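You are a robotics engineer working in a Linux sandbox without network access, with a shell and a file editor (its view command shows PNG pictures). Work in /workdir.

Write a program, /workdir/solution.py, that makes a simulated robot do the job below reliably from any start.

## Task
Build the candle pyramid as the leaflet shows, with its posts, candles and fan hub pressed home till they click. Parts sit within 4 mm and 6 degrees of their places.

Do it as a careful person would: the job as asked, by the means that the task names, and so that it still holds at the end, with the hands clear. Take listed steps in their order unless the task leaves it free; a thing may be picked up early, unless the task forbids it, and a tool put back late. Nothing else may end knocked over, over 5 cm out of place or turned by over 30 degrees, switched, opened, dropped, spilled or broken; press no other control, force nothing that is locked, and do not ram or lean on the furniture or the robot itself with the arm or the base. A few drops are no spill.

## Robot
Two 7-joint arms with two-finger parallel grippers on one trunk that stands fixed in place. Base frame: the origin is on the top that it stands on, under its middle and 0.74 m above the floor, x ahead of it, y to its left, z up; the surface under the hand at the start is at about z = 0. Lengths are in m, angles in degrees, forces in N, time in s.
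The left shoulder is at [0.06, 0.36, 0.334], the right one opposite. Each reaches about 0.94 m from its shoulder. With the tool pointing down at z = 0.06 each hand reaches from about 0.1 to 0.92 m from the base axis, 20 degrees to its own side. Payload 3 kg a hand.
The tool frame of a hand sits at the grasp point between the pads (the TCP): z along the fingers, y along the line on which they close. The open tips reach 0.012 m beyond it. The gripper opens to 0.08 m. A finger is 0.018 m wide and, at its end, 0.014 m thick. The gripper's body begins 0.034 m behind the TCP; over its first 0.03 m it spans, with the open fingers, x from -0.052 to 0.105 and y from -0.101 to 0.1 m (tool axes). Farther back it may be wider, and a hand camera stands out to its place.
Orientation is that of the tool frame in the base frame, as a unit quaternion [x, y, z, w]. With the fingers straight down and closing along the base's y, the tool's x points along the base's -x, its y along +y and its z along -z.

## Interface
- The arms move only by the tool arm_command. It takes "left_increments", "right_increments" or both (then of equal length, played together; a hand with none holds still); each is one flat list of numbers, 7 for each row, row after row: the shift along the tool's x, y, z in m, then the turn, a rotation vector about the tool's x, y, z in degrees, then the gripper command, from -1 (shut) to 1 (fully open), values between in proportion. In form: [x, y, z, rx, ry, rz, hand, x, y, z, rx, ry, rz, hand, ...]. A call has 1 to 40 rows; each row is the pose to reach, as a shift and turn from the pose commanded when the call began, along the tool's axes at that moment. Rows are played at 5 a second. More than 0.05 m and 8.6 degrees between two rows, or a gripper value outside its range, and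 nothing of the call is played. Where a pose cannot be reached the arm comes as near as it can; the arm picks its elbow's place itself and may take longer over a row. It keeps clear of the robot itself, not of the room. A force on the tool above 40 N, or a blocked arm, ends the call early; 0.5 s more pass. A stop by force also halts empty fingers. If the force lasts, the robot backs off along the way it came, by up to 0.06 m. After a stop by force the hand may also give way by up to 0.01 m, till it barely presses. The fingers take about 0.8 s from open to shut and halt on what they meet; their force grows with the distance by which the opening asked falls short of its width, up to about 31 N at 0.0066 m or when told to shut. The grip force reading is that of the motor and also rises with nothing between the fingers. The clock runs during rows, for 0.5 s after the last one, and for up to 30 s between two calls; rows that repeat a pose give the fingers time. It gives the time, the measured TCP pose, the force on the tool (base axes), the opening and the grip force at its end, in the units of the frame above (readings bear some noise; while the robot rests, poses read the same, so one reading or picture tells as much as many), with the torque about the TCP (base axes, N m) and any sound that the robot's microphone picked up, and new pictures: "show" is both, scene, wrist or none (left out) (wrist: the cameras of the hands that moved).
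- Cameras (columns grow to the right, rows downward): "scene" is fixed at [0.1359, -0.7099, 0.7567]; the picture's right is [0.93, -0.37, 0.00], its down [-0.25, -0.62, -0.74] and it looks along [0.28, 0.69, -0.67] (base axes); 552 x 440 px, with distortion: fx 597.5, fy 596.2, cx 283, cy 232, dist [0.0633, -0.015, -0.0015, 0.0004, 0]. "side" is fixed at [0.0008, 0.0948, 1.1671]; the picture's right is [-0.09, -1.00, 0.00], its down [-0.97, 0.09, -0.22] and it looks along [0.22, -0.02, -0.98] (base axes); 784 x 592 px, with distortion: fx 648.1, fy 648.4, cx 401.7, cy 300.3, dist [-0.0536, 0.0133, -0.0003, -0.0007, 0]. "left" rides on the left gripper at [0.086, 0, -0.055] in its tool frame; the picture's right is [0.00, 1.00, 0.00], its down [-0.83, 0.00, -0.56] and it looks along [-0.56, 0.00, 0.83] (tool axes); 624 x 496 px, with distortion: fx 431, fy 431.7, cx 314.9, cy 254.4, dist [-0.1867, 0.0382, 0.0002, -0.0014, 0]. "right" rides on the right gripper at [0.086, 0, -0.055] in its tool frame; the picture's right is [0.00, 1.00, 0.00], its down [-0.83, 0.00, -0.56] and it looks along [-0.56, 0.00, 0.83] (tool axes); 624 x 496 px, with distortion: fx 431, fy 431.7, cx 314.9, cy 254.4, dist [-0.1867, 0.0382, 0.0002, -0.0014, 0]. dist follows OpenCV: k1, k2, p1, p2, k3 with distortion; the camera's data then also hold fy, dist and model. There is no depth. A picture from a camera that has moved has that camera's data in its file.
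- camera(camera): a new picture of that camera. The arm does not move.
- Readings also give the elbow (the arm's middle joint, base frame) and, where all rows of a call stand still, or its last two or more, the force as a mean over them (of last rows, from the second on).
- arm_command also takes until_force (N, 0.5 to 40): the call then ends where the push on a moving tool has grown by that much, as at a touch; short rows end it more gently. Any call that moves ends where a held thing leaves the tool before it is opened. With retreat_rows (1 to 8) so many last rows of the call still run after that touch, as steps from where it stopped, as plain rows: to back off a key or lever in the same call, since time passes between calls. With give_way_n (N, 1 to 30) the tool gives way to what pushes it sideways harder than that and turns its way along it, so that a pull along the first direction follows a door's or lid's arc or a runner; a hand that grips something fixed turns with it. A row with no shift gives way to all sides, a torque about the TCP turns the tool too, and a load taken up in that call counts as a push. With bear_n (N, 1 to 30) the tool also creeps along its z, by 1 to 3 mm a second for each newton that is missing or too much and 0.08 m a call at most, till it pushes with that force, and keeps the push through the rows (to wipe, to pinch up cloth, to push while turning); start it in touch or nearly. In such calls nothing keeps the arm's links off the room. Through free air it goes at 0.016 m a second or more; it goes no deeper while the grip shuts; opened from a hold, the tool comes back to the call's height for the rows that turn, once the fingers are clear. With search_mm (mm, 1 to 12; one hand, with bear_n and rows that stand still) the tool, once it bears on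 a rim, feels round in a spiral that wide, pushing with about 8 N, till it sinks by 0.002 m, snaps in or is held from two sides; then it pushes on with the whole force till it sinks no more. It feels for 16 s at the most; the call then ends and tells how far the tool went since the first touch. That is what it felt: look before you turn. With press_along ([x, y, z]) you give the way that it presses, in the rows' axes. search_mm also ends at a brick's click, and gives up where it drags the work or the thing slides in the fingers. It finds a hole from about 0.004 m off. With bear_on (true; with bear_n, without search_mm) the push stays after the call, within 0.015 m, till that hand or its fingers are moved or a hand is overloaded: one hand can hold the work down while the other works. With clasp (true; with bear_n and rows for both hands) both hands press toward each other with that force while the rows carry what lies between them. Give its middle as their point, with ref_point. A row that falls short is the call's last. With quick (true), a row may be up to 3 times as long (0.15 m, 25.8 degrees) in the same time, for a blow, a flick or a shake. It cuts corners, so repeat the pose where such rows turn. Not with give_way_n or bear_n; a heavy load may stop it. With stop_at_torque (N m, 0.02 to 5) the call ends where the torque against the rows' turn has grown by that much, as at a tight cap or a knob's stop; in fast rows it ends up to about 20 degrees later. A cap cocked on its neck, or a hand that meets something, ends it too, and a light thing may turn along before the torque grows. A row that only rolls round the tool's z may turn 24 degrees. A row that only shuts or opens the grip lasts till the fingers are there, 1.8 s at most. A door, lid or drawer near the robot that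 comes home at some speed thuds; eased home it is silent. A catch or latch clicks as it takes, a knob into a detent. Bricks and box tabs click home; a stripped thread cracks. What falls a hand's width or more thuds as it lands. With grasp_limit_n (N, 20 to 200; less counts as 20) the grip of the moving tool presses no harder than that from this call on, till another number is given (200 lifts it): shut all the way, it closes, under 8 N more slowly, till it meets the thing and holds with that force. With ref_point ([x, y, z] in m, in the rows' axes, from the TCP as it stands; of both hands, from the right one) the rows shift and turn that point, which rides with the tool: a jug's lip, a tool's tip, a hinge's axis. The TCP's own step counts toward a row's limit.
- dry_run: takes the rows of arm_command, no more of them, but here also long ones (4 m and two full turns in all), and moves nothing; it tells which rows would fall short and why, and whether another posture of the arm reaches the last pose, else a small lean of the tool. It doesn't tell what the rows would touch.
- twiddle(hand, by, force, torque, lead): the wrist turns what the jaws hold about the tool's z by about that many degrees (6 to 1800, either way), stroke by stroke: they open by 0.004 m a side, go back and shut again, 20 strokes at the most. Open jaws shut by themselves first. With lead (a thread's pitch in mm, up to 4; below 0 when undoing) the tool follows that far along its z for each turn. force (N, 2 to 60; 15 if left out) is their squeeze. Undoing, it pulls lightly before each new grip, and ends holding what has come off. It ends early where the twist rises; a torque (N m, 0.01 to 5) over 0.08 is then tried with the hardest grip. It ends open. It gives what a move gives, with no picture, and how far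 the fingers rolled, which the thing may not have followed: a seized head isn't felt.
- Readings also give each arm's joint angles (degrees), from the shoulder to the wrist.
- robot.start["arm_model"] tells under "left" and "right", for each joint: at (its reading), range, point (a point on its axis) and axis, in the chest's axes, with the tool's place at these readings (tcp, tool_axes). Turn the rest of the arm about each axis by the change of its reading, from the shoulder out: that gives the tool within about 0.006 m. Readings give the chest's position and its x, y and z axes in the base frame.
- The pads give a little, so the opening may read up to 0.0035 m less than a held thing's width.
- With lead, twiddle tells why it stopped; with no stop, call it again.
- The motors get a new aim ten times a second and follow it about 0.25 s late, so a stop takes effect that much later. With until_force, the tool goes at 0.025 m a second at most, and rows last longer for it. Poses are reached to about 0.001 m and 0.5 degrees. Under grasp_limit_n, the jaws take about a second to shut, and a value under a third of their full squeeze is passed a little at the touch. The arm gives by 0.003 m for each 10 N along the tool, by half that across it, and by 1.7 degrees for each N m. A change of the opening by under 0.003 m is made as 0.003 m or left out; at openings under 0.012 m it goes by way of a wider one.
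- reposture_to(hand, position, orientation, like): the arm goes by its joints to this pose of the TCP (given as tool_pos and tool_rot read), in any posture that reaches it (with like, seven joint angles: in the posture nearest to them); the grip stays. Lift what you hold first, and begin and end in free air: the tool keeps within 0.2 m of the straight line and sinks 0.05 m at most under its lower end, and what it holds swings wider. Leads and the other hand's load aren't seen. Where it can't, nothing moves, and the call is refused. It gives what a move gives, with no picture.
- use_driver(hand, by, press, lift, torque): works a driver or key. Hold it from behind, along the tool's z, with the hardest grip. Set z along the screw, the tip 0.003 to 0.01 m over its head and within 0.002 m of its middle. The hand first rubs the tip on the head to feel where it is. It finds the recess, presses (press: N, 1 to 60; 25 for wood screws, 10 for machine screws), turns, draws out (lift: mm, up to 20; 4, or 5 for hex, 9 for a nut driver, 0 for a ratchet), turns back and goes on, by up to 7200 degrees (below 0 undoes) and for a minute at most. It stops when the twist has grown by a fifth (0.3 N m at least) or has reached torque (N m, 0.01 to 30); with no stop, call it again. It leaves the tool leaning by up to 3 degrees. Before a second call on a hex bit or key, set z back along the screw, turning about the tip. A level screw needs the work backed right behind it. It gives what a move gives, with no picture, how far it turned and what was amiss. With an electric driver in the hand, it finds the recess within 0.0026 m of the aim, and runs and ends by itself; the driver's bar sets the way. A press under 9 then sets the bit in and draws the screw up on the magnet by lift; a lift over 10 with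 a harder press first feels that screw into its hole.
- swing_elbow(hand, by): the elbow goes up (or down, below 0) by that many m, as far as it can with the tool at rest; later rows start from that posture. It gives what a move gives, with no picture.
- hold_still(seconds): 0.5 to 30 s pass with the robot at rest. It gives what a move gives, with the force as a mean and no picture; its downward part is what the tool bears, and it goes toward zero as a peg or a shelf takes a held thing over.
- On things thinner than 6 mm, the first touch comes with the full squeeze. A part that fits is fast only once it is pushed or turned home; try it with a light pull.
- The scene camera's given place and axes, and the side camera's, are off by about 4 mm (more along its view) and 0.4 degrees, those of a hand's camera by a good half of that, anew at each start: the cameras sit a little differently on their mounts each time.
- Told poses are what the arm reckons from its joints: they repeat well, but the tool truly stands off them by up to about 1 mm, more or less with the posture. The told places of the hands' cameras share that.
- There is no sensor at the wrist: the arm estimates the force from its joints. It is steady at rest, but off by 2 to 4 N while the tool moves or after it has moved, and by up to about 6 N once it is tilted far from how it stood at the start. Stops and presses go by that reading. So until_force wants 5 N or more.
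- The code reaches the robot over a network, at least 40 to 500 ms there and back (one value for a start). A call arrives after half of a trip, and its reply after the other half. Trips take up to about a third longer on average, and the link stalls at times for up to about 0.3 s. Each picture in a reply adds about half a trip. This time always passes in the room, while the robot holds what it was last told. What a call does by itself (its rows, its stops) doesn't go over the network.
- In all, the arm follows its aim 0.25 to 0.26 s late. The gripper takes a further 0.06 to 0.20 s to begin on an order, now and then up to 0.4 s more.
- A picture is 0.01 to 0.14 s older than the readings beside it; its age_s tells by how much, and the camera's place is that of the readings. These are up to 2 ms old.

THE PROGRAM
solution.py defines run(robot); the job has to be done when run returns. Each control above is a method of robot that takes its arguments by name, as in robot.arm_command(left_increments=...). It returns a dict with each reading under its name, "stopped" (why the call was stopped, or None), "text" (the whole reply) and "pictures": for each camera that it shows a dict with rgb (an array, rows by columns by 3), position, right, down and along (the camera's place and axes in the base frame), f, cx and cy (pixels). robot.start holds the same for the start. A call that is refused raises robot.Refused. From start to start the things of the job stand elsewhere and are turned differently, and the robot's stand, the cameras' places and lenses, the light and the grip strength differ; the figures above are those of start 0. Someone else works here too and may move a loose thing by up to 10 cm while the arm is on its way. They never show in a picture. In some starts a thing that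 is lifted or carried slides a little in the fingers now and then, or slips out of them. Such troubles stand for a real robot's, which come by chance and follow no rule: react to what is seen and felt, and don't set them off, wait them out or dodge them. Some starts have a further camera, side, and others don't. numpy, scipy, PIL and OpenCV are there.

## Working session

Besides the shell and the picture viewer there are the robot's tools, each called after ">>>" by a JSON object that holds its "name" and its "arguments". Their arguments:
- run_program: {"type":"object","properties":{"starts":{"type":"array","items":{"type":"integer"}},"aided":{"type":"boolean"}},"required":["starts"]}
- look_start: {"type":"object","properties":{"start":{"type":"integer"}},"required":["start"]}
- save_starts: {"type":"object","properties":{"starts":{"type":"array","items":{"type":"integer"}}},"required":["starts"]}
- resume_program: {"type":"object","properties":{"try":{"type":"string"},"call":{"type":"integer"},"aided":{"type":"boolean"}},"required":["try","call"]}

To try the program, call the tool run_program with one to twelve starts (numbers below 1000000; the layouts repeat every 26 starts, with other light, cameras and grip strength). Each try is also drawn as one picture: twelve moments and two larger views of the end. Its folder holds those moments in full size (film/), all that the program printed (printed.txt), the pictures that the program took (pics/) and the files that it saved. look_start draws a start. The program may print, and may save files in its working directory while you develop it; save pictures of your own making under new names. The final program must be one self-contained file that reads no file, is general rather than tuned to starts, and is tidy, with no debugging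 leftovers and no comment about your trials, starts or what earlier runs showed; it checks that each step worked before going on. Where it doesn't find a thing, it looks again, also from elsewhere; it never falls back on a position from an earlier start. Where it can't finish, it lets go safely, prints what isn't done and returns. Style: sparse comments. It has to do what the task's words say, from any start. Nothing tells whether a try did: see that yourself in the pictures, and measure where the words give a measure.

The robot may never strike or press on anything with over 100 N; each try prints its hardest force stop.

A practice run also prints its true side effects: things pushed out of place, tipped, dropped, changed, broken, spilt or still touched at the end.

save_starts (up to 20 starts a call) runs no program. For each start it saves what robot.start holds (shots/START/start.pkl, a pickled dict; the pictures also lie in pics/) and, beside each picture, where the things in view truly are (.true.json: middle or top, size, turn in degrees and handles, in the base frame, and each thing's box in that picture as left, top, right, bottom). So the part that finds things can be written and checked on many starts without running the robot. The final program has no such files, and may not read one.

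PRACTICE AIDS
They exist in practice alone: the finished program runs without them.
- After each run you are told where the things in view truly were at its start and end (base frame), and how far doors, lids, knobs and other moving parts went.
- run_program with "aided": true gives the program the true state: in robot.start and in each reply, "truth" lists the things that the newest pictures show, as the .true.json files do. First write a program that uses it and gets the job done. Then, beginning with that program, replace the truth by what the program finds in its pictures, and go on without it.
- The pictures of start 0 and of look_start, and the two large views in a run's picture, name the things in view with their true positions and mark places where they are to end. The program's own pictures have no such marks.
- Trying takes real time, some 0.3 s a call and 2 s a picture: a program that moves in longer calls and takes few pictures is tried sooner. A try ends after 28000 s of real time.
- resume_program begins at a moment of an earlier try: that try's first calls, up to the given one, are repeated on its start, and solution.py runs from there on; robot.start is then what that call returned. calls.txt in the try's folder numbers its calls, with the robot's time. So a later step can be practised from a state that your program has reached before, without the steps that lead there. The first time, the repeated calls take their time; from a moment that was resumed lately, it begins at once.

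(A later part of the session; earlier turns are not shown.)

```bash
cd /workdir && cat src/f_room.py src/g_arm.py src/h_survey.py
```

```text
# ---------------------------------------------------------------- what is where

@dataclass(eq=False)
class Thing:
    kind: str
    pose: np.ndarray
    seat: "Thing" = None
    done: bool = False
    tried: list = field(default_factory=list)

    @property
    def shape(self):
        return SHAPES[self.kind]

    @property
    def skin(self):
        return apply(self.pose, self.shape.skin)

    @property
    def middle(self):
        return apply(self.pose, self.shape.middle)


def box_gaps(points, opening, radii=0.0):
    """The distance from each of the hand's boxes to the nearest of some points given in the tool's frame."""
    boxes, (x, y, z) = hand_boxes(opening).T[..., None] * MM, points.T
    dx, dy, dz = (np.maximum(low - v, v - high) for low, high, v in zip(boxes[::2], boxes[1::2], (x, np.abs(y), z)))
    outside = np.sqrt(np.maximum(dx, 0) ** 2 + np.maximum(dy, 0) ** 2 + np.maximum(dz, 0) ** 2)
    return (outside + np.minimum(np.maximum(np.maximum(dx, dy), dz), 0) - radii).min(1, initial=0.025)


class Obstacles:
    """Everything that one arm has to keep clear of, as points and balls."""

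    def __init__(self, arm, without=(), other_joints=None):
        room, self.chain = arm.room, arm.chain
        self.floor, self.other = room.floor, arm.other.body(other_joints)
        points = np.vstack([thing.skin for thing in room.things if thing not in without and thing is not arm.load])
        self.tree, self.columns = cKDTree(points), np.ascontiguousarray(points.T)
        own = self.chain.links == 0
        self.balls = np.r_[self.other, np.c_[self.chain.centres[own], self.chain.radii[own]]]

    def hand_gaps(self, pose, opening):
        """The room left round the fingers and round the rest of the hand."""
        heights = hand_boxes(opening).reshape(-1, 3, 2) * MM * np.c_[[pose[2, 0], -abs(pose[2, 1]), pose[2, 2]]]
        x, y, z = local = pose[:3, :3].T @ (self.columns - pose[:3, 3:])
        points = local[:, (np.abs(x - 0.03) < 0.11) & (np.abs(y) < 0.126) & (np.abs(z + 0.074) < 0.111)].T
        gaps = np.min([pose[2, 3] + heights.min(2).sum(1) - self.floor, box_gaps(points, opening),
                       box_gaps(apply(inv(pose), self.balls[:, :3]), opening, self.balls[:, 3])], axis=0)
        return gaps[:2].min(), gaps[2:].min()

    def load_gap(self, shape, pose):
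        points = apply(pose, shape.skin[::3])
        return min(self.tree.query(points, distance_upper_bound=0.035)[0].min(), points[:, 2].min() - self.floor)

    def link_gaps(self, joints):
        """The room left round the arm's links, for any number of postures."""
        balls, radii, links = self.chain.balls(joints), self.chain.radii, self.chain.links
        outer, inner = links >= 3, links <= 1
        gaps = np.minimum(self.tree.query(balls[:, outer], distance_upper_bound=0.11)[0], balls[:, outer, 2] - self.floor)
        gaps = np.minimum(gaps, (norm(balls[:, outer, None] - self.other[:, :3]) - self.other[:, 3] - 0.02).min(-1))
        gaps = np.minimum(gaps, (norm(balls[:, outer, None] - balls[:, None, inner]) - radii[inner]).min(-1))
        return (gaps - radii[outer]).min(-1)


class Room:
    def __init__(self, robot):
        self.robot, self.reply = robot, robot.start
        self.things, self.floor = [Thing("mast", np.eye(4))], 0.3  # until the table is seen, the hands stay above 0.3 m
        self.arms = [Arm(self, hand) for hand in HANDS]

    def all(self, *kinds):
        return [thing for thing in self.things if thing.kind in kinds]

    def the(self, kind):
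        return next(iter(self.all(kind)), None)

    def move(self, thing, pose):
        """Notes a new pose of a thing and of all that is plugged into it."""
        for child in self.things:
            if child.seat is thing:
                self.move(child, pose @ inv(thing.pose) @ child.pose)
        thing.pose = pose

    def family(self, thing):
        """A thing and all that is plugged into it, except for what spins freely."""
        children = [child for child in self.things if thing and child.seat is thing and child.kind != "turntable"]
        return [thing] + [member for child in children for member in self.family(child)]

    def blockers(self, thing):
        family = self.family(thing)
        return [(other.shape, other.pose) for other in self.things if other not in family]

    def compound(self, thing):
        """The shape of a thing's family, in the thing's frame."""
        family, shape = self.family(thing), Shape()
        if len(family) == 1:
            return thing.shape
        for member in family:
            shape.join(member.shape, inv(thing.pose) @ member.pose)
        return shape


# ---------------------------------------------------------------- moving an arm

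DOWN = turn("y", 180)
WIDE = 0.08
PARKED = np.radians([-50, -25, 0, 125, 0, 80, -20])


def floats(values):
    return [float(value) for value in np.ravel(values)]


class Arm:
    def __init__(self, room, hand):
        self.room, self.hand, self.side = room, hand, 1 if hand == "left" else -1
        self.chain, self.lens = Chain(room.reply, hand), Lens()
        self.aim, self.opening = self.measured, WIDE
        self.load, self.hold, self.clicked, self.base_views = None, None, False, []

    @property
    def other(self):
        return self.room.arms[self is self.room.arms[0]]

    def reading(self, name):
        return np.array(self.room.reply[f"{self.hand}_{name}"], float)

    @property
    def measured(self):
        return rigid(Rotation.from_quat(self.reading("tool_rot")).as_matrix(), self.reading("tool_pos"))

    @property
    def joints(self):
        return np.radians(self.reading("joint angles"))

    def body(self, joints=None):
        """The arm and its hand as balls: x, y, z and radius."""
        joints = self.joints if joints is None else joints
        hand = apply(self.chain.tool(joints), [(0, -0.065, -0.07), (0, 0.065, -0.07), (0, 0, -0.04), (0.07, 0, -0.07)])
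        return np.r_[np.c_[self.chain.balls(joints), self.chain.radii], np.c_[hand, np.full(4, 0.055)]]

    def snap(self):
        shot = Shot(self.room.robot.camera(camera=self.hand)["pictures"][self.hand], self.lens)
        shot.blockers = [(fingers_shape(round(float(self.reading("gripper_width")) / MM)), shot.tool)]
        shot.balls = np.r_[self.body()[np.flatnonzero(self.chain.links <= 4)], self.other.body()]
        if self.load:
            self.load.pose = shot.tool @ self.hold
        return shot

    def play(self, poses, **options):
        """Sends one row for each pose; tells whether all of them were played."""
        twists = np.array([to_twist(inv(self.aim) @ pose) for pose in poses])
        rows = np.c_[twists[:, :3], np.degrees(twists[:, 3:]), np.full(len(poses), 2 * self.opening / WIDE - 1)]
        self.room.reply = self.room.robot.arm_command(**{f"{self.hand}_increments": floats(rows)}, **options)
        stopped = bool(self.room.reply["stopped"])
        self.clicked |= any(sound in str(self.room.reply.get("heard")) for sound in ("snap", "click"))
        self.aim = self.measured if stopped else poses[-1]
        return not stopped

    def glide(self, *goals, speed=0.15, rest=0, **options):
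        """Moves along straight lines through the goals; tells whether the tool got there."""
        poses = []
        for start, goal in zip((self.aim, *goals), goals):
            distance, angle = apart(start, goal)
            count = int(max(distance / speed * 5, angle / 7)) + 1
            poses += [start @ from_twist(to_twist(inv(start) @ goal) * k / count) for k in range(1, count + 1)]
        poses += poses[-1:] * rest
        return all(self.play(poses[k:k + 40], **options) for k in range(0, len(poses), 40)) and self.arrived()

    def arrived(self):
        distance, angle = apart(self.aim, self.measured)
        if distance < 0.012 and angle < 3:
            return True
        self.aim = self.measured
        return False

    def grip(self, opening):
        self.opening = opening
        self.play([self.aim])
        return float(self.reading("gripper_width"))

    def gap(self, obstacles, joints):
        """The room left round arm, hand and load in each of the postures."""
        gaps = obstacles.link_gaps(joints)
        for k, pose in enumerate(self.chain.tool(joints)):
            gaps[k] = min(gaps[k], *obstacles.hand_gaps(pose, float(self.reading("gripper_width"))))
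            if self.load:
                gaps[k] = min(gaps[k], obstacles.load_gap(self.load.shape, pose @ self.hold))
        return gaps

    def routes(self, goal):
        """Ways to a posture that keep clear of everything, as lists of postures, the short ones first."""
        obstacles, ends = Obstacles(self), np.array([self.joints, goal])
        end_gaps, end_poses = self.gap(obstacles, ends), self.chain.tool(ends)
        lifts = (0.03, 0.07, 0.12, 0.2, 0.3)
        nodes = [[end, *(self.chain.nearest(shift(z=lift) @ pose, end) for lift in lifts)]
                 for end, pose in zip(ends, end_poses)]
        drawn_in = [np.r_[q[0], np.radians([-15, 0, 105, 0, 80]), q[6]] for q in (ends[0], ends.mean(0), ends[1])]

        @lru_cache(maxsize=None)
        def clear(a, b):
            path = np.linspace(a, b, 3 + int(np.abs(np.subtract(a, b)) @ (25, 25, 20, 20, 12, 12, 6)))
            places = self.chain.tool(path)[:, :3, 3]
            astray = norm(places - np.linspace(places[0], places[-1], len(path))).max()
            if astray > 0.16 or places[:, 2].min() < places[[0, -1], 2].min() - 0.035:
                return False
            wanted = np.minimum(end_gaps - 0.004 + 0.1 * norm(places[:, None] - end_poses[:, :3, 3]), 0.022).min(1)
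            return all(self.gap(obstacles, path[k:k + 1])[0] > wanted[k]
                       for k in np.random.default_rng(0).permutation(len(path)))

        for inner in ([], drawn_in[1:2], drawn_in):
            for i, j in sorted(np.ndindex(len(lifts) + 1, len(lifts) + 1), key=lambda k: sum(k) + 2 * np.sign(k).sum()):
                route = [nodes[0][i]] * (i > 0) + inner + [nodes[1][j]] * (j > 0) + [goal]
                if all(node is not None for node in route) and all(
                        clear(tuple(a), tuple(b)) for a, b in zip([ends[0], *route], route)):
                    yield route

    def reposture(self, pose, joints):
        try:
            self.room.reply = self.room.robot.reposture_to(
                hand=self.hand, position=floats(pose[:3, 3]), like=floats(np.degrees(joints)),
                orientation=floats(Rotation.from_matrix(pose[:3, :3]).as_quat()))
        except self.room.robot.Refused:
            return False
        self.aim = pose
        if self.room.reply["stopped"] or not self.arrived():
            self.aim = self.measured
            raise Setback(f"the {self.hand} arm was stopped on its way: {self.room.reply['stopped']}")
        return True

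    def travel(self, pose, joints=None):
        """Takes the tool to a pose through free air, in the posture nearest to the given one."""
        goal = self.chain.nearest(pose, self.joints if joints is None else joints)
        for attempt in range(4 * (goal is not None)):
            route = next(itertools.islice(self.routes(goal), attempt ** 2, None), None)
            if route is None:
                break
            poses = [*map(self.chain.tool, route[:-1]), pose]
            if all(map(self.reposture, poses, route)):
                return
        raise Setback(f"the {self.hand} arm found no way to {pose[:3, 3].round(2)}")

    def park(self):
        if norm(self.chain.tool(PARKED)[:3, 3] - self.measured[:3, 3]) > 0.03:
            self.travel(self.chain.tool(PARKED), PARKED)

    def vantages(self, target, distance, slants=(0, 20, 35), unlike=(), rolled=False, thing=None):
        """Tool poses and postures from which the camera sees a point, the handy ones first."""
        cameras = shift(*target) @ np.array([turn("ZYZ", (heading, 180 + slant, roll)) for slant in slants
                                             for heading in range(0, 360, 45 if slant else 360)
                                             for roll in range(0, 360, 30)]) @ shift(z=-distance) @ turn("x", -5)
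        poses, sights, obstacles = cameras @ inv(MOUNT), unit(cameras[:, :3, 3] - target), Obstacles(self)
        postures = self.chain.postures(poses, 10)
        costs = self.chain.strain(postures) + 0.15 * np.nan_to_num(norm(postures - self.joints))
        costs += 2 * (1 - sights[:, 2:])
        for shot in unlike:
            costs += 3 * np.exp(-(norm(sights - unit(shot.eye - target)) / 0.4) ** 2)[:, None]
            costs += rolled * 0.6 * (cameras[:, :3, 0] @ shot.pose[:3, 0])[:, None]
        for k in np.argsort(costs.min(1))[:np.isfinite(costs.min(1)).sum()]:
            joints, eye = postures[k, costs[k].argmin()], cameras[k][:3, 3]
            balls = np.r_[np.c_[self.chain.balls(joints), self.chain.radii][self.chain.links <= 4], obstacles.other]
            near = target + level(circle(0.025, 6), 0)
            hidden = shaded(balls, eye, near)
            for shape, pose in self.room.blockers(thing):
                hidden |= shape.hides(apply(inv(pose), eye), apply(inv(pose), near + 0.02 * sights[k]), 0)
            if hidden.mean() < 0.4 and self.gap(obstacles, joints[None])[0] > 0.024:
                yield poses[k], joints

    def look_at(self, target, distance, **options):
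        for pose, joints in itertools.islice(self.vantages(np.array(target), distance, **options), 4):
            try:
                self.travel(pose, joints)
                return self.snap()
            except Setback:
                continue
        return None


# ---------------------------------------------------------------- finding the parts

WANTED = {"base": 1, "leaflet": 1, "rack": 1, "holder": 1, "turntable": 1, "bridge": 1, "hub": 1,
          "post": 3, "candle": 3, "vane": 6}
SURVEYS = [[(0.58, 0.45), (0.3, 0.42), (0.27, 0.08), (0.62, 0.12)],
           [(0.45, 0.25), (0.45, 0.62), (0.2, 0.78), (0.6, 0.85), (0.78, 0.3), (0.45, 0.0)]]


def showing(shots, point, count=4):
    """The shots that have the best view of a point."""
    def merit(shot):
        pixel = shot.project(point)
        return -norm(pixel - shot.size * (0.5, 0.42)) - 1000 * shaded(shot.balls, shot.eye, point[None])[0]
    return sorted((shot for shot in shots if shot.frames(shot.project(point), -40)), key=merit)[-count:]


def stored_poses(room, kind):
    """The poses in which the rack or the holder keeps things of a kind, each with that seat."""
    slots = {"post": [shift(x * MM, y * MM, 0.01) for x, y in RACK_POSTS],
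             "candle": [shift(x * MM, y * MM, 0.01) for x, y in RACK_CANDLES],
             "vane": [slot @ turn("y", 2) for slot in HOLDER_SLOTS]}.get(kind, [])
    return [(seat.pose @ slot, seat) for seat in room.all("holder" if kind == "vane" else "rack") for slot in slots]


def overlaps(room, kind, pose):
    points = apply(pose, SHAPES[kind].skin[::7])
    near = [thing.skin for thing in room.things if thing.kind == kind or kind != "leaflet"]
    reach = 0.2 if kind == "leaflet" else 0.004
    return bool(near) and (cKDTree(np.vstack(near)).query(points, distance_upper_bound=reach)[0] < reach).mean() > 0.3


def candle_share(rack, shots):
    """How much red shows where the rack holds its candles; its outline alone is the same both ways round."""
    candles = apply(rack, [(x * MM, y * MM, z) for x, y in RACK_CANDLES for z in (0.035, 0.05, 0.065)])
    return np.mean([paint_at(shot, shot.project(candles), PAINTS.index("red")) for shot in shots])


def search(room, kind, shots, chart):
    """Adds the things of a kind that the pictures show and the room doesn't know yet."""
    shape, blockers, found = SHAPES[kind], room.blockers(None), []
    spread = {"leaflet": leeway(20, 2, 0.3, 5), "vane": leeway(5, 5, 6, 5), "turntable": leeway(4, 2, 2, 8)}.get(
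        kind, leeway(4, 0.5, 0.2, 4))
    for pose, seat in stored_poses(room, kind):
        views = showing(shots, apply(pose, shape.middle))
        result = fit(shape, pose, views, leeway(0.7, 0.4, 0.5, 0.7), reaches=(), blockers=blockers)
        if result.quality > (0.12 if kind == "post" else 0.36):
            found.append((result.quality + 0.25, pose, seat))
    guesses = chart.guesses(kind, RESTS[kind], 0.25) if len(found) < WANTED[kind] else []
    for score, pose in guesses[:(9 if kind == "leaflet" else 2) + 2 * WANTED[kind]]:
        views = shots if kind == "leaflet" else showing(shots, apply(pose, shape.middle))
        result = fit(shape, pose, views, spread, reaches=(60, 20, 8) if kind == "leaflet" else (14, 6), blockers=blockers)
        if result.quality > (0.28 if kind == "leaflet" else 0.36):
            for option in [result.pose] + [result.pose @ shift(0, 0.05) @ turn("z", 180)] * (kind == "rack"):
                score = candle_share(option, views) if kind == "rack" else score
                found.append((result.quality + 0.3 * score, option, None))
    for _, pose, seat in sorted(found, key=lambda entry: -entry[0]):
        if len(room.all(kind)) < WANTED[kind] + (kind == "leaflet") and not overlaps(room, kind, pose):
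            room.things.append(Thing(kind, pose, seat))


def search_all(room, shots):
    for kinds in (["leaflet"], ["base", "turntable", "bridge", "hub"], ["rack", "holder"], ["candle", "post", "vane"]):
        kinds = [kind for kind in kinds if len(room.all(kind)) < WANTED[kind]]
        if kinds and shots:
            chart = Chart(shots, room.blockers(None), (10 if kinds == ["leaflet"] else 4) * MM)
            for kind in kinds:
                search(room, kind, shots, chart)


def missing(room):
    return [kind for kind, count in WANTED.items() if len(room.all(kind)) < count]


def calibrate_on_base(arm, base, distance, count):
    for _ in range(count):
        shot = arm.look_at(base[:3, 3], distance, slants=(15, 30), unlike=arm.base_views[-3:], rolled=True,
                           thing=arm.room.the("base"))
        arm.base_views += [shot] if shot else []
    return calibrate(arm.lens, base, arm.base_views, arm.room.blockers(arm.room.the("base")))


def survey(room):
    """Looks over the table with both hand cameras, calibrates them on the base and finds all things."""
    shots, base = [], None
    for arm in room.arms:
        arm.glide(shift(z=max(0.42 - arm.aim[2, 3], 0)) @ arm.aim, speed=0.24)
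    for targets in SURVEYS:
        for arm in room.arms:
            arm.other.park()
            views = [shot for x, y in targets if (shot := arm.look_at((x, y * arm.side, 0), 0.5, slants=(0, 12, 24)))]
            if arm.lens.table is None:
                arm.lens.learn_table(views)
            shots += views
        if base is None:
            base = next((pose for _, pose in Chart(shots, [], 4 * MM).guesses("base", RESTS["base"], 0.4)), None)
            for arm in room.arms[::-1] if base is not None else []:
                arm.other.park()
                arm.base_views = showing([shot for shot in shots if shot.lens is arm.lens], base[:3, 3], 2)
                known = len(arm.base_views)
                calibrate_on_base(arm, base, 0.47, 4 - known)
                shots += arm.base_views[known:]
        if base is not None:
            search_all(room, shots)
        if not missing(room):
            break
    room.floor = 0.0
    for arm, base in itertools.product(room.arms, room.all("base")):
        arm.other.park()
        base.pose = calibrate_on_base(arm, base.pose, 0.24, 4).pose
    return shots
```

```bash
cd /workdir && cat src/i_plan.py src/j_see.py src/k_work.py
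```

```text
# ---------------------------------------------------------------- choosing grasps and places

@dataclass
class Part:
    """How a kind of part is taken and where it goes; lengths in millimetres."""
    pad: tuple  # the point that the pads close on
    width: float
    azimuths: range
    seat: str
    slots: list
    period: int  # the turn after which it fits its place again
    depth: float  # how far it goes in
    clicks: bool = False


# in the leaflet's order
PARTS = {
    "turntable": Part((0, 0, 183), 5.8, range(0, 360, 30), "base", [shift(z=4 * MM)], 30, 18),
    "post": Part((0, 0, 131), 15, range(0, 360, 30), "base", [shift(*hole * MM, 10 * MM) for hole in POST_HOLES],
                 30, 12, True),
    "bridge": Part((0, 0, 19.5), 33, range(15, 360, 30), "base", [shift(z=147 * MM)], 120, 57),
    "candle": Part((0, 0, 58), 14, range(0, 360, 30), "base", [shift(*hole * MM, 10 * MM) for hole in CANDLE_HOLES],
                   15, 12, True),
    "hub": Part((0, 0, 27.6), 14, range(0, 360, 30), "turntable", [shift(z=185 * MM)], 30, 15, True),
    "vane": Part((5.8, 0, 13), 12, range(0, 360, 180), "hub", HUB_SLOTS, 360, 11.5),
}
PITCHES = (0, 15, -15, 30, -30, 45, -45, 60, -60, 75, -75, 90, -90)
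APPROACH, LIFT = 0.06, 0.05


@dataclass
class Place:
    seat: Thing
    slot: np.ndarray
    depth: float = 0.0

    @property
    def pose(self):
        return self.seat.pose @ self.slot if self.seat else self.slot


@dataclass
class Grasp:
    """The tool's pose in a thing's frame as the fingers come round it, and once they have squared it."""
    cost: float
    offered: np.ndarray
    shut: np.ndarray
    opening: float


@dataclass
class Choice:
    cost: float = np.inf
    joints: np.ndarray = None
    arm: Arm = None
    grasp: Grasp = None
    place: Place = None


def free_places(room, kind, seat, slots):
    part, taken = PARTS[kind], [thing.pose for thing in room.all(kind) if thing.seat is seat]
    return [Place(seat, slot @ turn("z", yaw), part.depth * MM) for slot in slots
            if all(apart(seat.pose @ slot, pose)[0] > 0.012 for pose in taken) for yaw in range(0, 360, part.period)]


def final_places(room, kind):
    return free_places(room, kind, room.the(PARTS[kind].seat), PARTS[kind].slots)


def hover_height(place):
    """How far over its place a part is clear of the pyramid, wherever that may have been pushed."""
    return max(place.depth + 0.06, 0.235 - place.pose[2, 3]) if place.seat else 0.06


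def grasps(thing):
    """All ways to take a thing, the surest first."""
    part, vane, found = PARTS[thing.kind], thing.kind == "vane", []
    downhill = bearing(thing.pose[2]) if tilt_of(thing.pose) > 8 and part.period <= 30 else 0
    aslant = np.clip(np.degrees(np.arctan(thing.pose[2, 1] / thing.pose[2, 2])), -32, 32) if vane else 0
    # the closing fingers take the roll out of a vane that lies aslant, so the hand needn't lean with it
    rolls = [(2 * abs(share - 0.65), shift(z=0.01) @ turn("x", -share * aslant) @ shift(z=-0.01), abs(share * aslant))
             for share in ((0.65, 1, 0.3, 0) if abs(aslant) > 8 else (0.65,))]
    for azimuth, pitch in itertools.product(part.azimuths, PITCHES):
        aligned = shift(*np.array(part.pad) * MM) @ turn("ZY", (azimuth + downhill, 180 + pitch))
        for shallow, margin, (cost, roll, angle) in itertools.product((0, 2.5, 5, 8), (12, 6), rolls):
            cost += 0.8 * (pitch != 0) + abs(pitch) / 30 + 0.4 * shallow + 0.6 * (vane and azimuth == 0) + (margin < 12)
            shut = aligned @ shift(z=-(3 + shallow) * MM)
            found.append(Grasp(cost, roll @ shut, shut, (part.width + margin + 0.2 * angle) * MM))
    return sorted(found, key=lambda grasp: grasp.cost)


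class Planner:
    """Weighs the ways in which one arm can take a thing and put it somewhere."""

    def __init__(self, arm, thing):
        self.arm, self.thing, self.width, self.known = arm, thing, PARTS[thing.kind].width * MM, {}
        self.round_thing = Obstacles(arm, [thing], PARKED)
        threaded = arm.room.all("turntable") if thing.kind == "bridge" else []
        self.round_place = Obstacles(arm, [thing, *threaded], PARKED)

    def effort(self, obstacles, poses, opening):
        """How awkward and how tight a way through the poses is, and the posture to begin it in."""
        fingers = body = np.inf
        for pose in poses[::-1]:
            fingers, body = np.minimum((fingers, body), obstacles.hand_gaps(pose, opening))
            if fingers < 0.3 * MM or body < 3 * MM:
                return np.inf, None
        postures = self.arm.chain.postures(np.array([*poses[:2], poses[-1]]), 8)
        costs = self.arm.chain.strain(postures).max(0)
        usable = np.argsort(costs)[:8]
        links = obstacles.link_gaps(np.nan_to_num(postures[:, usable]).reshape(-1, 7)).reshape(3, -1).min(0)
        costs = costs[usable] + np.where(links < 0.004, np.inf, 2 * np.maximum(0, 1 - links / 0.03) ** 2)
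        tight = 2 * max(0, 1 - body / 0.015) ** 2 + max(0, 1 - fingers / 0.003) ** 2
        return costs.min() + tight, postures[0, usable[costs.argmin()]]

    def to_take(self, grasp):
        tool = self.thing.pose @ grasp.offered
        if tool[2, 2] > 0.05 or box_gaps(apply(inv(grasp.shut), self.thing.shape.skin), self.width + 4 * MM).min() < 0:
            return np.inf, None
        poses = [tool @ shift(z=-APPROACH), shift(z=LIFT) @ tool, tool @ shift(z=-APPROACH / 2), tool]
        cost, joints = self.effort(self.round_thing, poses, grasp.opening)
        return cost + sum(apart(tool, tried)[1] < 10 for tried in self.thing.tried) * 0.5, joints

    def to_put(self, hold, places):
        best, tool_in_thing = Choice(), inv(hold)
        for place in places:
            tool, height = place.pose @ tool_in_thing, hover_height(place)
            key = (tool.round(4) + 0.0).tobytes()
                poses = [shift(z=height * share) @ tool for share in (1, 0.6, 0.35, 0.15)]
                self.known[key] = self.effort(self.round_place, [*poses, tool @ shift(z=-0.025), tool], self.width - MM)
            if self.known[key][0] < best.cost:
                best = Choice(*self.known[key], self.arm, None, place)
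        return best


def plan_move(room, thing, places):
    """The arm and the grasp with which a thing gets to one of the places most easily."""
    planners, best = [Planner(arm, thing) for arm in nearest_arms(room, thing.middle)], Choice()
    for grasp, planner in itertools.product(grasps(thing), planners):
        if grasp.cost + 0.5 > best.cost:
            break
        taking, joints = planner.to_take(grasp)
        if grasp.cost + taking + 0.2 < best.cost:
            putting = planner.to_put(inv(grasp.shut), places)
            if grasp.cost + taking + putting.cost < best.cost:
                best = Choice(grasp.cost + taking + putting.cost, joints, planner.arm, grasp, putting.place)
    return best


def nearest_arms(room, point):
    return sorted(room.arms, key=lambda arm: norm(arm.chain.points[1] - point))


# ---------------------------------------------------------------- keeping track of things

def refit(room, thing, shots, spread, starts=None, reaches=(24, 8), least=0.3):
    """Fits a thing, with all that is plugged into it, from each of the starts; keeps the best pose if it is good."""
    shape, blockers = room.compound(thing), room.blockers(thing)
    fits = [fit(shape, start, shots, spread, shift(*start[:3, 3]) if thing.seat else None, reaches, blockers)
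            for start in ([thing.pose] if starts is None else starts)]
    best = max(fits, key=lambda found: found.quality + 30 * min(apply(found.pose, shape.corners)[:, 2].min() + 2 * MM, 0))
    if best.quality > least:
        room.move(thing, best.pose)
    return best.quality > least


def views_of(room, thing, distance, count=2):
    shots = []
    for arm in nearest_arms(room, thing.middle):
        if len(shots) < count:
            arm.other.park()
        while len(shots) < count and (shot := arm.look_at(thing.middle, distance, unlike=shots, thing=thing)):
            shots.append(shot)
    return shots


def inspect(room, thing):
    """Takes a close look at a loose thing; tells whether it is where it was thought to be."""
    shots = views_of(room, thing, 0.12 + 1.6 * thing.shape.radius)
    starts = [thing.pose @ twin for twin in (np.eye(4), *TWINS.get(thing.kind, ()))]
    return refit(room, thing, shots, leeway(4, 3, 5, 4), starts, least=0.38)


def still_there(room, thing, shot):
    if thing.seat is None:
        return refit(room, thing, [shot], leeway(2, 0.7, 0.5, 1.5), least=0.38)
    if not refit(room, thing.seat, [shot], leeway(2.5, 0.7, 0.15, 1), least=0.25):
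        return False
    refit(room, thing, [shot], leeway(0.3, 0.2, 0.7, 1), reaches=(8,), least=0.2)
    return True


def find_again(room, thing):
    raise Setback(f"the {thing.kind} is not where it was")


def check_hold(arm, shot):
    """Measures how the load sits in the fingers; returns how far it has slid and turned since the last look."""
    thing, before = arm.load, arm.hold
    if not holding(arm):
        raise Setback(f"the {thing.kind} slipped out of the fingers")
    pads, blockers = shot.tool @ shift(z=3 * MM), arm.room.blockers(thing)
    spread = np.r_[1.5 * MM, 0.5 * MM, 2 * MM, np.radians([1.5, 4, 1])]

    def attempt(pose):
        return fit(thing.shape, pose, [shot], spread, pads, (24, 8), blockers)

    stayed = attempt(shot.tool @ before)
    slid = [attempt(pads @ shift(z=slide) @ turn("y", pitch) @ inv(pads) @ shot.tool @ before)
            for slide in (-0.005, 0, 0.005, 0.01) for pitch in (-22, -11, 0, 11, 22)]
    best = attempt(max(slid, key=lambda found: found.quality).pose)
    best = best if best.quality > 1.15 * stayed.quality else stayed
    if best.quality > 0.2:
        arm.hold, thing.pose = inv(shot.tool) @ best.pose, best.pose
    return apart(inv(before), inv(arm.hold))


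def holding(arm):
    return abs(arm.reading("gripper_width") / MM - PARTS[arm.load.kind].width) < 4


def check_seat(room, seat, shots):
    """Measures where the pyramid stands, how its shaft leans and how its hub is turned."""
    if seat.kind == "hub":
        spun = [seat.pose @ turn("z", yaw) for yaw in range(0, 360, 12)]
        found = any(refit(room, seat, shots, leeway(1.5, 1, 0.4, 4), starts) for starts in (None, spun))
    else:
        seat = seat.seat or seat
        found = refit(room, seat, shots, leeway(2.5, 0.7, 0.15, 1.5))
        for shaft in room.all("turntable"):
            if found and shaft.seat is seat:
                refit(room, shaft, shots, leeway(0.1, 0.1, 1, 4))
    if not found:
        raise Setback(f"the {seat.kind} is not where it was")


# ---------------------------------------------------------------- taking and fitting parts

def take(room, thing, choice):
    arm, grasp = choice.arm, choice.grasp
    thing.tried.append(thing.pose @ grasp.offered)
    arm.other.park()
    arm.grip(grasp.opening)
    arm.travel(thing.pose @ grasp.offered @ shift(z=-APPROACH), choice.joints)
    if not still_there(room, thing, arm.snap()):
        return find_again(room, thing.seat or thing)
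    tool = thing.pose @ grasp.offered
    approach = tool @ shift(z=-APPROACH)
    if not arm.glide(tool @ shift(z=-0.035), tool, speed=0.025, until_force=10):
        arm.glide(approach)
        raise Setback(f"the hand met something on its way to the {thing.kind}")
    arm.load, arm.hold = thing, inv(grasp.shut)
    arm.grip(0)
    if not holding(arm):
        arm.load = None
        arm.grip(grasp.opening)
        arm.glide(approach)
        raise Setback(f"the fingers missed the {thing.kind}")
    if thing.seat:
        draw_out(arm, thing)
    arm.glide(shift(z=tool[2, 3] + LIFT - arm.aim[2, 3]) @ arm.aim, speed=0.06)
    check_hold(arm, arm.snap())


def draw_out(arm, thing):
    """Eases a part out of its hole, squared up and rocking a little, so that it doesn't wedge."""
    upright, rise = righted(thing.pose), PARTS[thing.kind].depth + 3
    rocked = [shift(z=height * MM) @ upright @ turn("y", 0.8 * (-1) ** k) @ inv(arm.hold)
              for k, height in enumerate(np.arange(0, rise, 1.5))]
    thing.seat = None
    arm.glide(*rocked, speed=0.006)


def over(arm, place, height):
    """The tool pose that has the load so high over its place; the bridge starts down from the shaft's tip."""
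    pose = place.pose @ shift(z=height)
    if arm.load.kind == "bridge" and place.seat:
        lean = apply(inv(pose) @ arm.room.the("turntable").pose, (0, 0, 0.2))[:2]
        pose = pose @ shift(*lean * np.clip((height - 0.025) / 0.025, 0, 1))
    return pose @ inv(arm.hold)


def height_over(arm, place):
    return (inv(place.pose) @ arm.measured @ arm.hold)[2, 3]


def sight(arm, place):
    shot = arm.snap()
    slide, angle = check_hold(arm, shot)
    if slide > 0.004 or angle > 5:
        raise Setback(f"the {arm.load.kind} slid in the fingers")
    if place.seat:
        check_seat(arm.room, place.seat, [shot])


def insert(arm, place):
    part, kind = PARTS[arm.load.kind], arm.load.kind
    for attempt in range(3):
        if not arm.glide(over(arm, place, place.depth + 0.007), speed=0.025, until_force=12):
            raise Setback(f"the {kind} met something on its way down")
        sight(arm, place)
        arm.clicked = False
        heights = np.linspace(place.depth + 0.005, -0.001, 2 + int(place.depth / 0.008))
        arm.glide(*(over(arm, place, height) for height in heights), speed=0.01, until_force=7 + 2 * attempt)
        if height_over(arm, place) < (0.007 if part.clicks else 0.0025):
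            return
    raise Setback(f"the {kind} did not go in")


def press_home(arm, place):
    for force in (18, 26, 34):
        if not arm.clicked:
            arm.glide(over(arm, place, -0.003 - 0.0005 * force), speed=0.008, until_force=force)
            arm.glide(over(arm, place, height_over(arm, place)), speed=0.03)
    if not arm.clicked:
        print(f"The {arm.load.kind} has not clicked.")


def let_go(arm):
    thing, width = arm.load, float(arm.reading("gripper_width"))
    thing.pose, arm.load = arm.measured @ arm.hold, None
    arm.grip(width + (0.004 if thing.kind == "vane" else 0.008))
    clear = arm.aim @ shift(z=-0.025)
    arm.glide(clear, shift(z=0.045) @ clear, speed=0.05)


def put(arm, choice):
    thing, place, room = arm.load, choice.place, arm.room
    arm.travel(over(arm, place, hover_height(place)), choice.joints)
    top = arm.aim[2, 3]
    try:
        sight(arm, place)
        arm.glide(over(arm, place, hover_height(place)))
        insert(arm, place)
    except Setback:
        arm.glide(shift(z=top - arm.aim[2, 3]) @ arm.aim, speed=0.06)
        raise
    if PARTS[thing.kind].clicks:
        press_home(arm, place)
    let_go(arm)
    thing.pose, thing.seat, thing.done = place.pose, place.seat, True
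    shot = arm.snap()
    check_seat(room, place.seat, [shot])
    refit(room, thing, [shot], leeway(0.5, 1, 1, 2))


def advance(room, kind):
    places = final_places(room, kind)
    for arm in room.arms:
        if arm.load:
            choice = Planner(arm, arm.load).to_put(arm.hold, places)
            if not choice.arm:
                raise Setback("no place")
            return put(arm, choice)
    thing = min((thing for thing in room.all(kind) if not thing.done), key=lambda thing: (len(thing.tried), thing.pose[1, 3]))
    if thing.seat is None and not inspect(room, thing):
        return find_again(room, thing)
    choice = plan_move(room, thing, places)
    if not choice.arm:
        thing.tried.append(np.eye(4))
        raise Setback(f"no grasp takes the {kind} to its place")
    take(room, thing, choice)


def run(robot):
    room = Room(robot)
    survey(room)
    for kind in PARTS:
        setbacks = 0
        while sum(thing.done for thing in room.all(kind)) < WANTED[kind]:
            try:
                advance(room, kind)
            except Setback as trouble:
                print(trouble)
                setbacks += 1
                if setbacks > 2:
                    return
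```

```bash
cd /workdir && cat dev/hooks.py dev/lg.sh dev/vf.py dev/viz.py dev/t_plan.py build.py; cat summ.py | head -50
```

```text
# ---- development hooks
import pickle, time, sys, traceback
np.set_printoptions(precision=1, suppress=True, linewidth=200)
_LOG = open('log.txt', 'w'); _ROOM = [None]; _N = [0]; _FITS = []
def tw(p): t = to_twist(p); return np.r_[t[:3] * 1000, np.degrees(t[3:])]
def ps(p): return f"{p[:3,3]*1000} {Rotation.from_matrix(p[:3,:3]).as_euler('ZYX',degrees=True)}"
def log(*a):
    print('%6.1f c%d' % (_ROOM[0].reply['t'] if _ROOM[0] else 0, _CALLS[0]), *a, file=_LOG, flush=True)
_CALLS = [0]
class _Spy:
    def __init__(s, r): s._r = r; s.start = r.start; s.Refused = r.Refused
    def __getattr__(s, n):
        f = getattr(s._r, n)
        def g(**k):
            try: out = f(**k)
            except s.Refused as e:
                _CALLS[0] += 1; log('REFUSED', n, str(e)[:150], np.array(k.get('like', []))); raise
            _CALLS[0] += 1
            if out.get('stopped') or out.get('heard'):
                h = k.get('hand') or ('left' if 'left_increments' in k else 'right')
                log('   !', n, str(out.get('stopped'))[:70], 'heard', out.get('heard'), 'F', out.get(h + '_force'), 'z', out.get(h + '_tool_pos', [0] * 3)[2])
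            s.last = out
            return out
        return g
_room_init = Room.__init__
def _ri(self, robot):
    _room_init(self, _Spy(robot)); _ROOM[0] = self
Room.__init__ = _ri
def _pic(shot):
    return dict(hand=shot.hand, rgb=shot.rgb, position=shot.told[:3, 3], right=shot.told[:3, 0], down=shot.told[:3, 1], along=shot.told[:3, 2], f=shot.focal[0], fy=shot.focal[1], cx=shot.centre[0], cy=shot.centre[1], dist=shot.dist, balls=shot.balls, width=shot.width, offset=shot.lens.offset, table=shot.lens.table, truth=shot.truth, joints=shot.joints)
_snap = Arm.snap
def _sn(self):
    shot = _snap(self); shot.n = _N[0]; _N[0] += 1; shot.hand = self.hand; shot.joints = self.joints; shot.width = float(self.reading('gripper_width')); shot.truth = self.room.robot.last.get('truth')
    d = _pic(shot); d['rgb'] = cv2.imencode('.png', shot.rgb, [cv2.IMWRITE_PNG_COMPRESSION, 1])[1]
    pickle.dump(d, open('s%03d.pkl' % shot.n, 'wb'))
    log('snap', shot.n, self.hand[0], 'res', tw(inv(self.aim) @ shot.tool), 'q', np.degrees(self.joints).round().astype(int))
    return shot
Arm.snap = _sn
_fit = fit; _PEND = []
def _name(sh): return next((k for k, v in SHAPES.items() if v is sh), None) or getattr(sh, 'parts', None)
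def fit(shape, pose, shots, spread, frame=None, reaches=(24, 8), blockers=()):
    r = _fit(shape, pose, shots, spread, frame, reaches, blockers)
    _PEND.append((shape, pose, shots, spread, frame, reaches, blockers, r)); del _PEND[:-80]
    return r
_NAMES = {'pyramid base': 'base', 'tree turntable': 'turntable', 'three-armed bridge': 'bridge', 'fan hub': 'hub', 'turned post': 'post', 'candle': 'candle', 'fan vane': 'vane'}
def _record(who, thing, before, extra=''):
    if not _PEND: return
    shape, pose, shots, spread, frame, reaches, blockers, r = next((p for p in _PEND if p[-1].pose is thing.pose), None) or max(_PEND, key=lambda p: p[-1].quality)
    _FITS.append(dict(shape=_name(shape), pose=pose, shots=[s.n for s in shots], spread=spread, frame=frame, reaches=reaches, blockers=[(_name(a), b) for a, b in blockers], out=r.pose, q=r.quality, who=who, kind=thing.kind, before=before, all=[(p[-1].quality, p[-1].pose) for p in _PEND]))
    pickle.dump(_FITS, open('fits.pkl', 'wb'))
    log('  f%d' % (len(_FITS) - 1), who, thing.kind, [s.n for s in shots], 'q%.2f' % r.quality, '' if r.pose is thing.pose else 'REJECTED', 'd', tw(inv(before) @ r.pose), '->', extra or ps(r.pose))
_refit = refit
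def refit(room, thing, *a, **k):
    _PEND.clear(); before = thing.pose; r = _refit(room, thing, *a, **k); _record(sys._getframe(1).f_code.co_name, thing, before); return r
_check_hold = check_hold
def check_hold(arm, shot):
    _PEND.clear(); thing = arm.load; before = thing.pose; r = _check_hold(arm, shot)
    pad = apply(arm.hold, np.array(PARTS[thing.kind].pad) * MM) * 1000; z = -arm.hold[:3, 2]
    _record('hold', thing, before, 'pad %s pitch %.1f roll %.1f w %.1f' % (pad, np.degrees(np.arctan2(z[0], z[2])), np.degrees(np.arcsin(z[1])), shot.width * 1000)); return r
def _trace(name, tell):
    f = globals()[name]
    def g(*a, **k):
        log(name, tell(*a, **k)); return f(*a, **k)
    globals()[name] = g
_trace('take', lambda room, thing, c: 'TAKE %s %s cost %.1f grasp %s open %.0f' % (thing.kind, c.arm.hand, c.cost, ps(c.grasp.offered), c.grasp.opening * 1000))
_trace('put', lambda arm, c: 'PUT %s cost %.1f %s' % (arm.load.kind, c.cost, ps(c.place.pose)))
_ho = height_over
def height_over(arm, place):
    log('     off', tw(inv(place.pose) @ arm.measured @ arm.hold), 'F', arm.reading('force'), 'w %.1f' % (arm.reading('gripper_width') * 1000)); return _ho(arm, place)
def _si(self, *a):
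    Exception.__init__(self, *a); log('SETBACK', *a)
Setback.__init__ = _si
_run = run
def run(robot):
    t = time.process_time()
    try: _run(robot)
    finally: log('END cpu %.0f' % (time.process_time() - t), [t.kind[0] for t in _ROOM[0].things if t.done])
_join = Shape.join
def _jo(self, other, pose):
    self.parts = getattr(self, 'parts', []) + [(next(k for k, v in SHAPES.items() if v is other), pose)]
    return _join(self, other, pose)
Shape.join = _jo
_cal = calibrate
def calibrate(lens, *a):
    r = _cal(lens, *a); log('calibrate q%.2f' % r.quality, np.round(np.array(r.per_shot) * 100), ps(r.pose), 'lens', np.round(tw(lens.offset), 2).tolist()); return r
_survey = survey
def survey(room):
    shots = _survey(room)
    log('survey', len(shots), 'missing', missing(room))
    pickle.dump([(t.kind, t.pose, t.seat and t.seat.kind) for t in room.things], open('room.pkl', 'wb'))
    return shots
#!/bin/bash
# lg.sh RUN [from_t] [to_t]
d=$(ls -d /workdir/runs/*_start$1 /workdir/runs/$1 2>/dev/null | tail -1)
awk -v a=${2:-0} -v b=${3:-99999} '$1>=a && $1<=b' $d/log.txt | sed -E 's/ +/ /g; s/\[ /[/g; s/ \]/]/g; s/arm_command stopped in //; s/\((left|right) hand\): the force on the tool changed by as.* heard/FORCE/; s/-?0\.( |\])/0\1/g' | cut -c1-170
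# vf.py RUN item...   item = fit index | sN (whole shot)
import sys; sys.path.insert(0,'/workdir/dev')
from viz import *
ims=[]; run=rundir(sys.argv[1]); S=400
for a in sys.argv[2:]:
    if a[0]=='r': run=rundir(a[1:]); continue
    if a[0]=='s':
        im=cv2.resize(shot_of(run,int(a[1:])).rgb[::-1,::-1,::-1],(S,S*496//624),interpolation=cv2.INTER_AREA); ims.append(label(cv2.copyMakeBorder(im,0,S-len(im),0,0,0),a)); continue
    f=fit_of(run,int(a))
    for s in f['shots'][-2:]: ims.append(label(overlay(s,[(f['shape'],f['out'])],S,pad=25,blockers=f['blockers']),f"f{a} s{s.n} q{f['q']:.2f}"))
sheet(ims,4 if len(ims)>6 or len(ims)==4 else 3)
import sys; sys.path.insert(0,'/workdir/dev')
from sol import *
import sol,pickle,time
np.set_printoptions(precision=2,suppress=True,linewidth=170)
def ld(run,n): return pickle.load(open(f'/workdir/runs/{run}/{n}.pkl','rb'))
def overlay(shot,items,size=480,pad=12,blockers=(),full=False):
    px=[outline(sh,po,shot,blockers)[1] for sh,po in items]; allp=np.vstack(px)
    if full or not len(allp): c=shot.size/2; r=shot.size[0]/2
    else: lo,hi=allp.min(0),allp.max(0); c=(lo+hi)/2; r=(hi-lo).max()/2+pad
    s=size/2/r; M=np.array([[-s,0,size/2+s*c[0]],[0,-s,size/2+s*c[1]]])
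    im=cv2.warpAffine(np.ascontiguousarray(shot.rgb[:,:,::-1]),M,(size,size),flags=cv2.INTER_CUBIC)
    for k,p in enumerate(px):
        for u,v in p@M[:,:2].T+M[:,2]: cv2.circle(im,(int(u*16),int(v*16)),14,[(255,0,0),(0,255,0),(255,255,0),(255,0,255)][k%4],-1,cv2.LINE_AA,4)
    return im
def sheet(ims,c=4,name='m'):
    ims=list(ims)
    c=min(c,len(ims))
    while len(ims)%c: ims.append(ims[0]*0)
    cv2.imwrite(f'/workdir/v/{name}.png',np.vstack([np.hstack(ims[i:i+c]) for i in range(0,len(ims),c)]))
def ps(p): return f"{p[:3,3]*1000} ypr {Rotation.from_matrix(p[:3,:3]).as_euler('ZYX',degrees=True)}"
def tw(p): t=to_twist(p); return np.r_[t[:3]*1000,np.degrees(t[3:])]
def survey(run):
    L={h:Lens() for h in HANDS}; out=[]
    for d in ld(run,'survey'):
        s=Shot(d,L[d['hand']]); s.balls=d['balls']; s.blockers=[(fingers_shape(round(d['width']*1000)),s.tool)]; s.hand=d['hand']; out.append(s)
    return out
import glob
sys.path.insert(0,'/workdir'); 
import os; os.chdir('/workdir')
from summ import things as _things
NAMES={'pyramid base':'base','tree turntable':'turntable','three-armed bridge':'bridge','fan hub':'hub','turned post':'post','candle':'candle','fan vane':'vane'}
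def truth(start): return [(NAMES[t['name']],np.array(t['centre']),t['yaw'],t['tilt']) for t in _things(start%26)]
def surveys(): return [(f.split('/')[-2],int(f.split('start')[1].split('/')[0])) for f in sorted(glob.glob('/workdir/runs/*/survey.pkl'))]
def rundir(run): return sorted(glob.glob(f'/workdir/runs/{run}' if '_' in run else f'/workdir/runs/*_start{run}'))[-1].split('/')[-1]
def shot_of(run,n):
    d=ld(run,'s%03d'%n); d['rgb']=cv2.imdecode(d['rgb'],1)
    s=Shot(d,Lens(d['offset'],d['table'])); s.balls=d['balls']; s.blockers=[(fingers_shape(round(d['width']*1000)),s.tool)]; s.hand=d['hand']; s.n=n; s.truth=d['truth']; s.width=d['width']; s.joints=d.get('joints')
    return s
def shape_of(name):
    if isinstance(name,str): return SHAPES[name]
    sh=Shape()
    for k,p in name: sh.join(SHAPES[k],p)
    return sh
def fit_of(run,k):
    f=dict(ld(run,'fits')[k]); f['name']=f['shape']; f['shape']=shape_of(f['shape']); f['shots']=[shot_of(run,n) for n in f['shots']]; f['blockers']=[(shape_of(a),b) for a,b in f['blockers']]
    return f
def refit(f,**k):
    a=dict(shape=f['shape'],pose=f['pose'],shots=f['shots'],spread=f['spread'],frame=f['frame'],reaches=f['reaches'],blockers=f['blockers']); a.update(k); return fit(**a)
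def label(im,t): cv2.putText(im,t,(4,16),0,.5,(0,0,0),3); cv2.putText(im,t,(4,16),0,.5,(255,255,255),1); return im
import sys; sys.path.insert(0,'/workdir/dev')
from viz import *
class Fake:
    def __init__(s,st): s.start=pickle.load(open(f'/workdir/shots/{st%26}/start.pkl','rb'))
def room_of(L):
    room=Room(Fake(L)); room.things=[]; room.floor=0
    for k,p,seat in pickle.load(open(f'/workdir/dev/rooms/{L}.pkl','rb')): room.things.append(Thing(k,p,seat and room.the(seat)))
    return room
if __name__=='__main__':
  for L in ([int(a) for a in sys.argv[1:]] or sorted(int(f.split('/')[-1][:-4]) for f in glob.glob('/workdir/dev/rooms/*.pkl'))):
    room=room_of(L); t=time.time(); o=''
    for kind in PARTS:
        o+=' |'+kind[:2]
        for th in room.all(kind):
            c=plan_move(room,th,final_places(room,kind)); arm=c.arm
            if arm is None: o+=' NONE'; continue
            pitch=np.degrees(np.arctan2(-c.grasp[2,0],-c.grasp[2,2]))
            o+=' %s%.1f'%(arm.hand[0],c.cost)+('/%d'%round(pitch) if abs(pitch)>1 else '')+('r' if kind=='vane' and c.grasp[0,0]<0 else '')
            th.pose,th.seat,th.done=c.place.pose,c.place.seat,True
    print(L,'%.0fs'%(time.time()-t),o,flush=True)
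import glob,sys
src=''.join(open(f).read() for f in sorted(glob.glob('/workdir/src/*.py')))
open('/workdir/dev/sol.py','w').write(src)
extra=''.join('\n\n'+open(f).read() for f in sys.argv[1:] if f!='-n')
if '-n' not in sys.argv: open('/workdir/solution.py','w').write(src+extra)
import json,pickle,glob,sys
def things(s):
    seen={}
    for f in glob.glob(f'shots/{s}/pics/*.true.json'):
        for t in json.load(open(f))['things']:
            seen[(t['name'],tuple(t['centre']))]=t
    return [seen[k] for k in sorted(seen)]
if __name__=='__main__':
  for s in list(range(29))+[52]:
    d=pickle.load(open(f'shots/{s}/start.pkl','rb'))
    T=things(s)
    f=lambda n:[t for t in T if t['name']==n]
    c=lambda t:'%d,%d'%(t['centre'][0]*100,t['centre'][1]*100)
    o=f"{s} {'S' if 'side' in d['pictures'] else '-'} B{' '.join(c(t)+'/%d'%t['yaw'] for t in f('pyramid base'))} T{' '.join(c(t)+',%d/%d'%(t['centre'][2]*1000,t['tilt']) for t in f('tree turntable'))} Br{' '.join(c(t)+'/%d'%t['tilt'] for t in f('three-armed bridge'))} H{' '.join(c(t)+'/%d'%t['tilt'] for t in f('fan hub'))} P{c(f('turned post')[1])}/{[t['tilt'] for t in f('turned post')+f('candle') if t['tilt']]} V"+' '.join(c(t)+('' if t['tilt']==32 else '(%d/%d)'%(t['centre'][2]*1000,t['tilt'])) for t in f('fan vane'))
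    print(o,[t['name'] for t in T if t['name'] not in('pyramid base','tree turntable','three-armed bridge','fan hub','turned post','candle','fan vane')], len(T))
```

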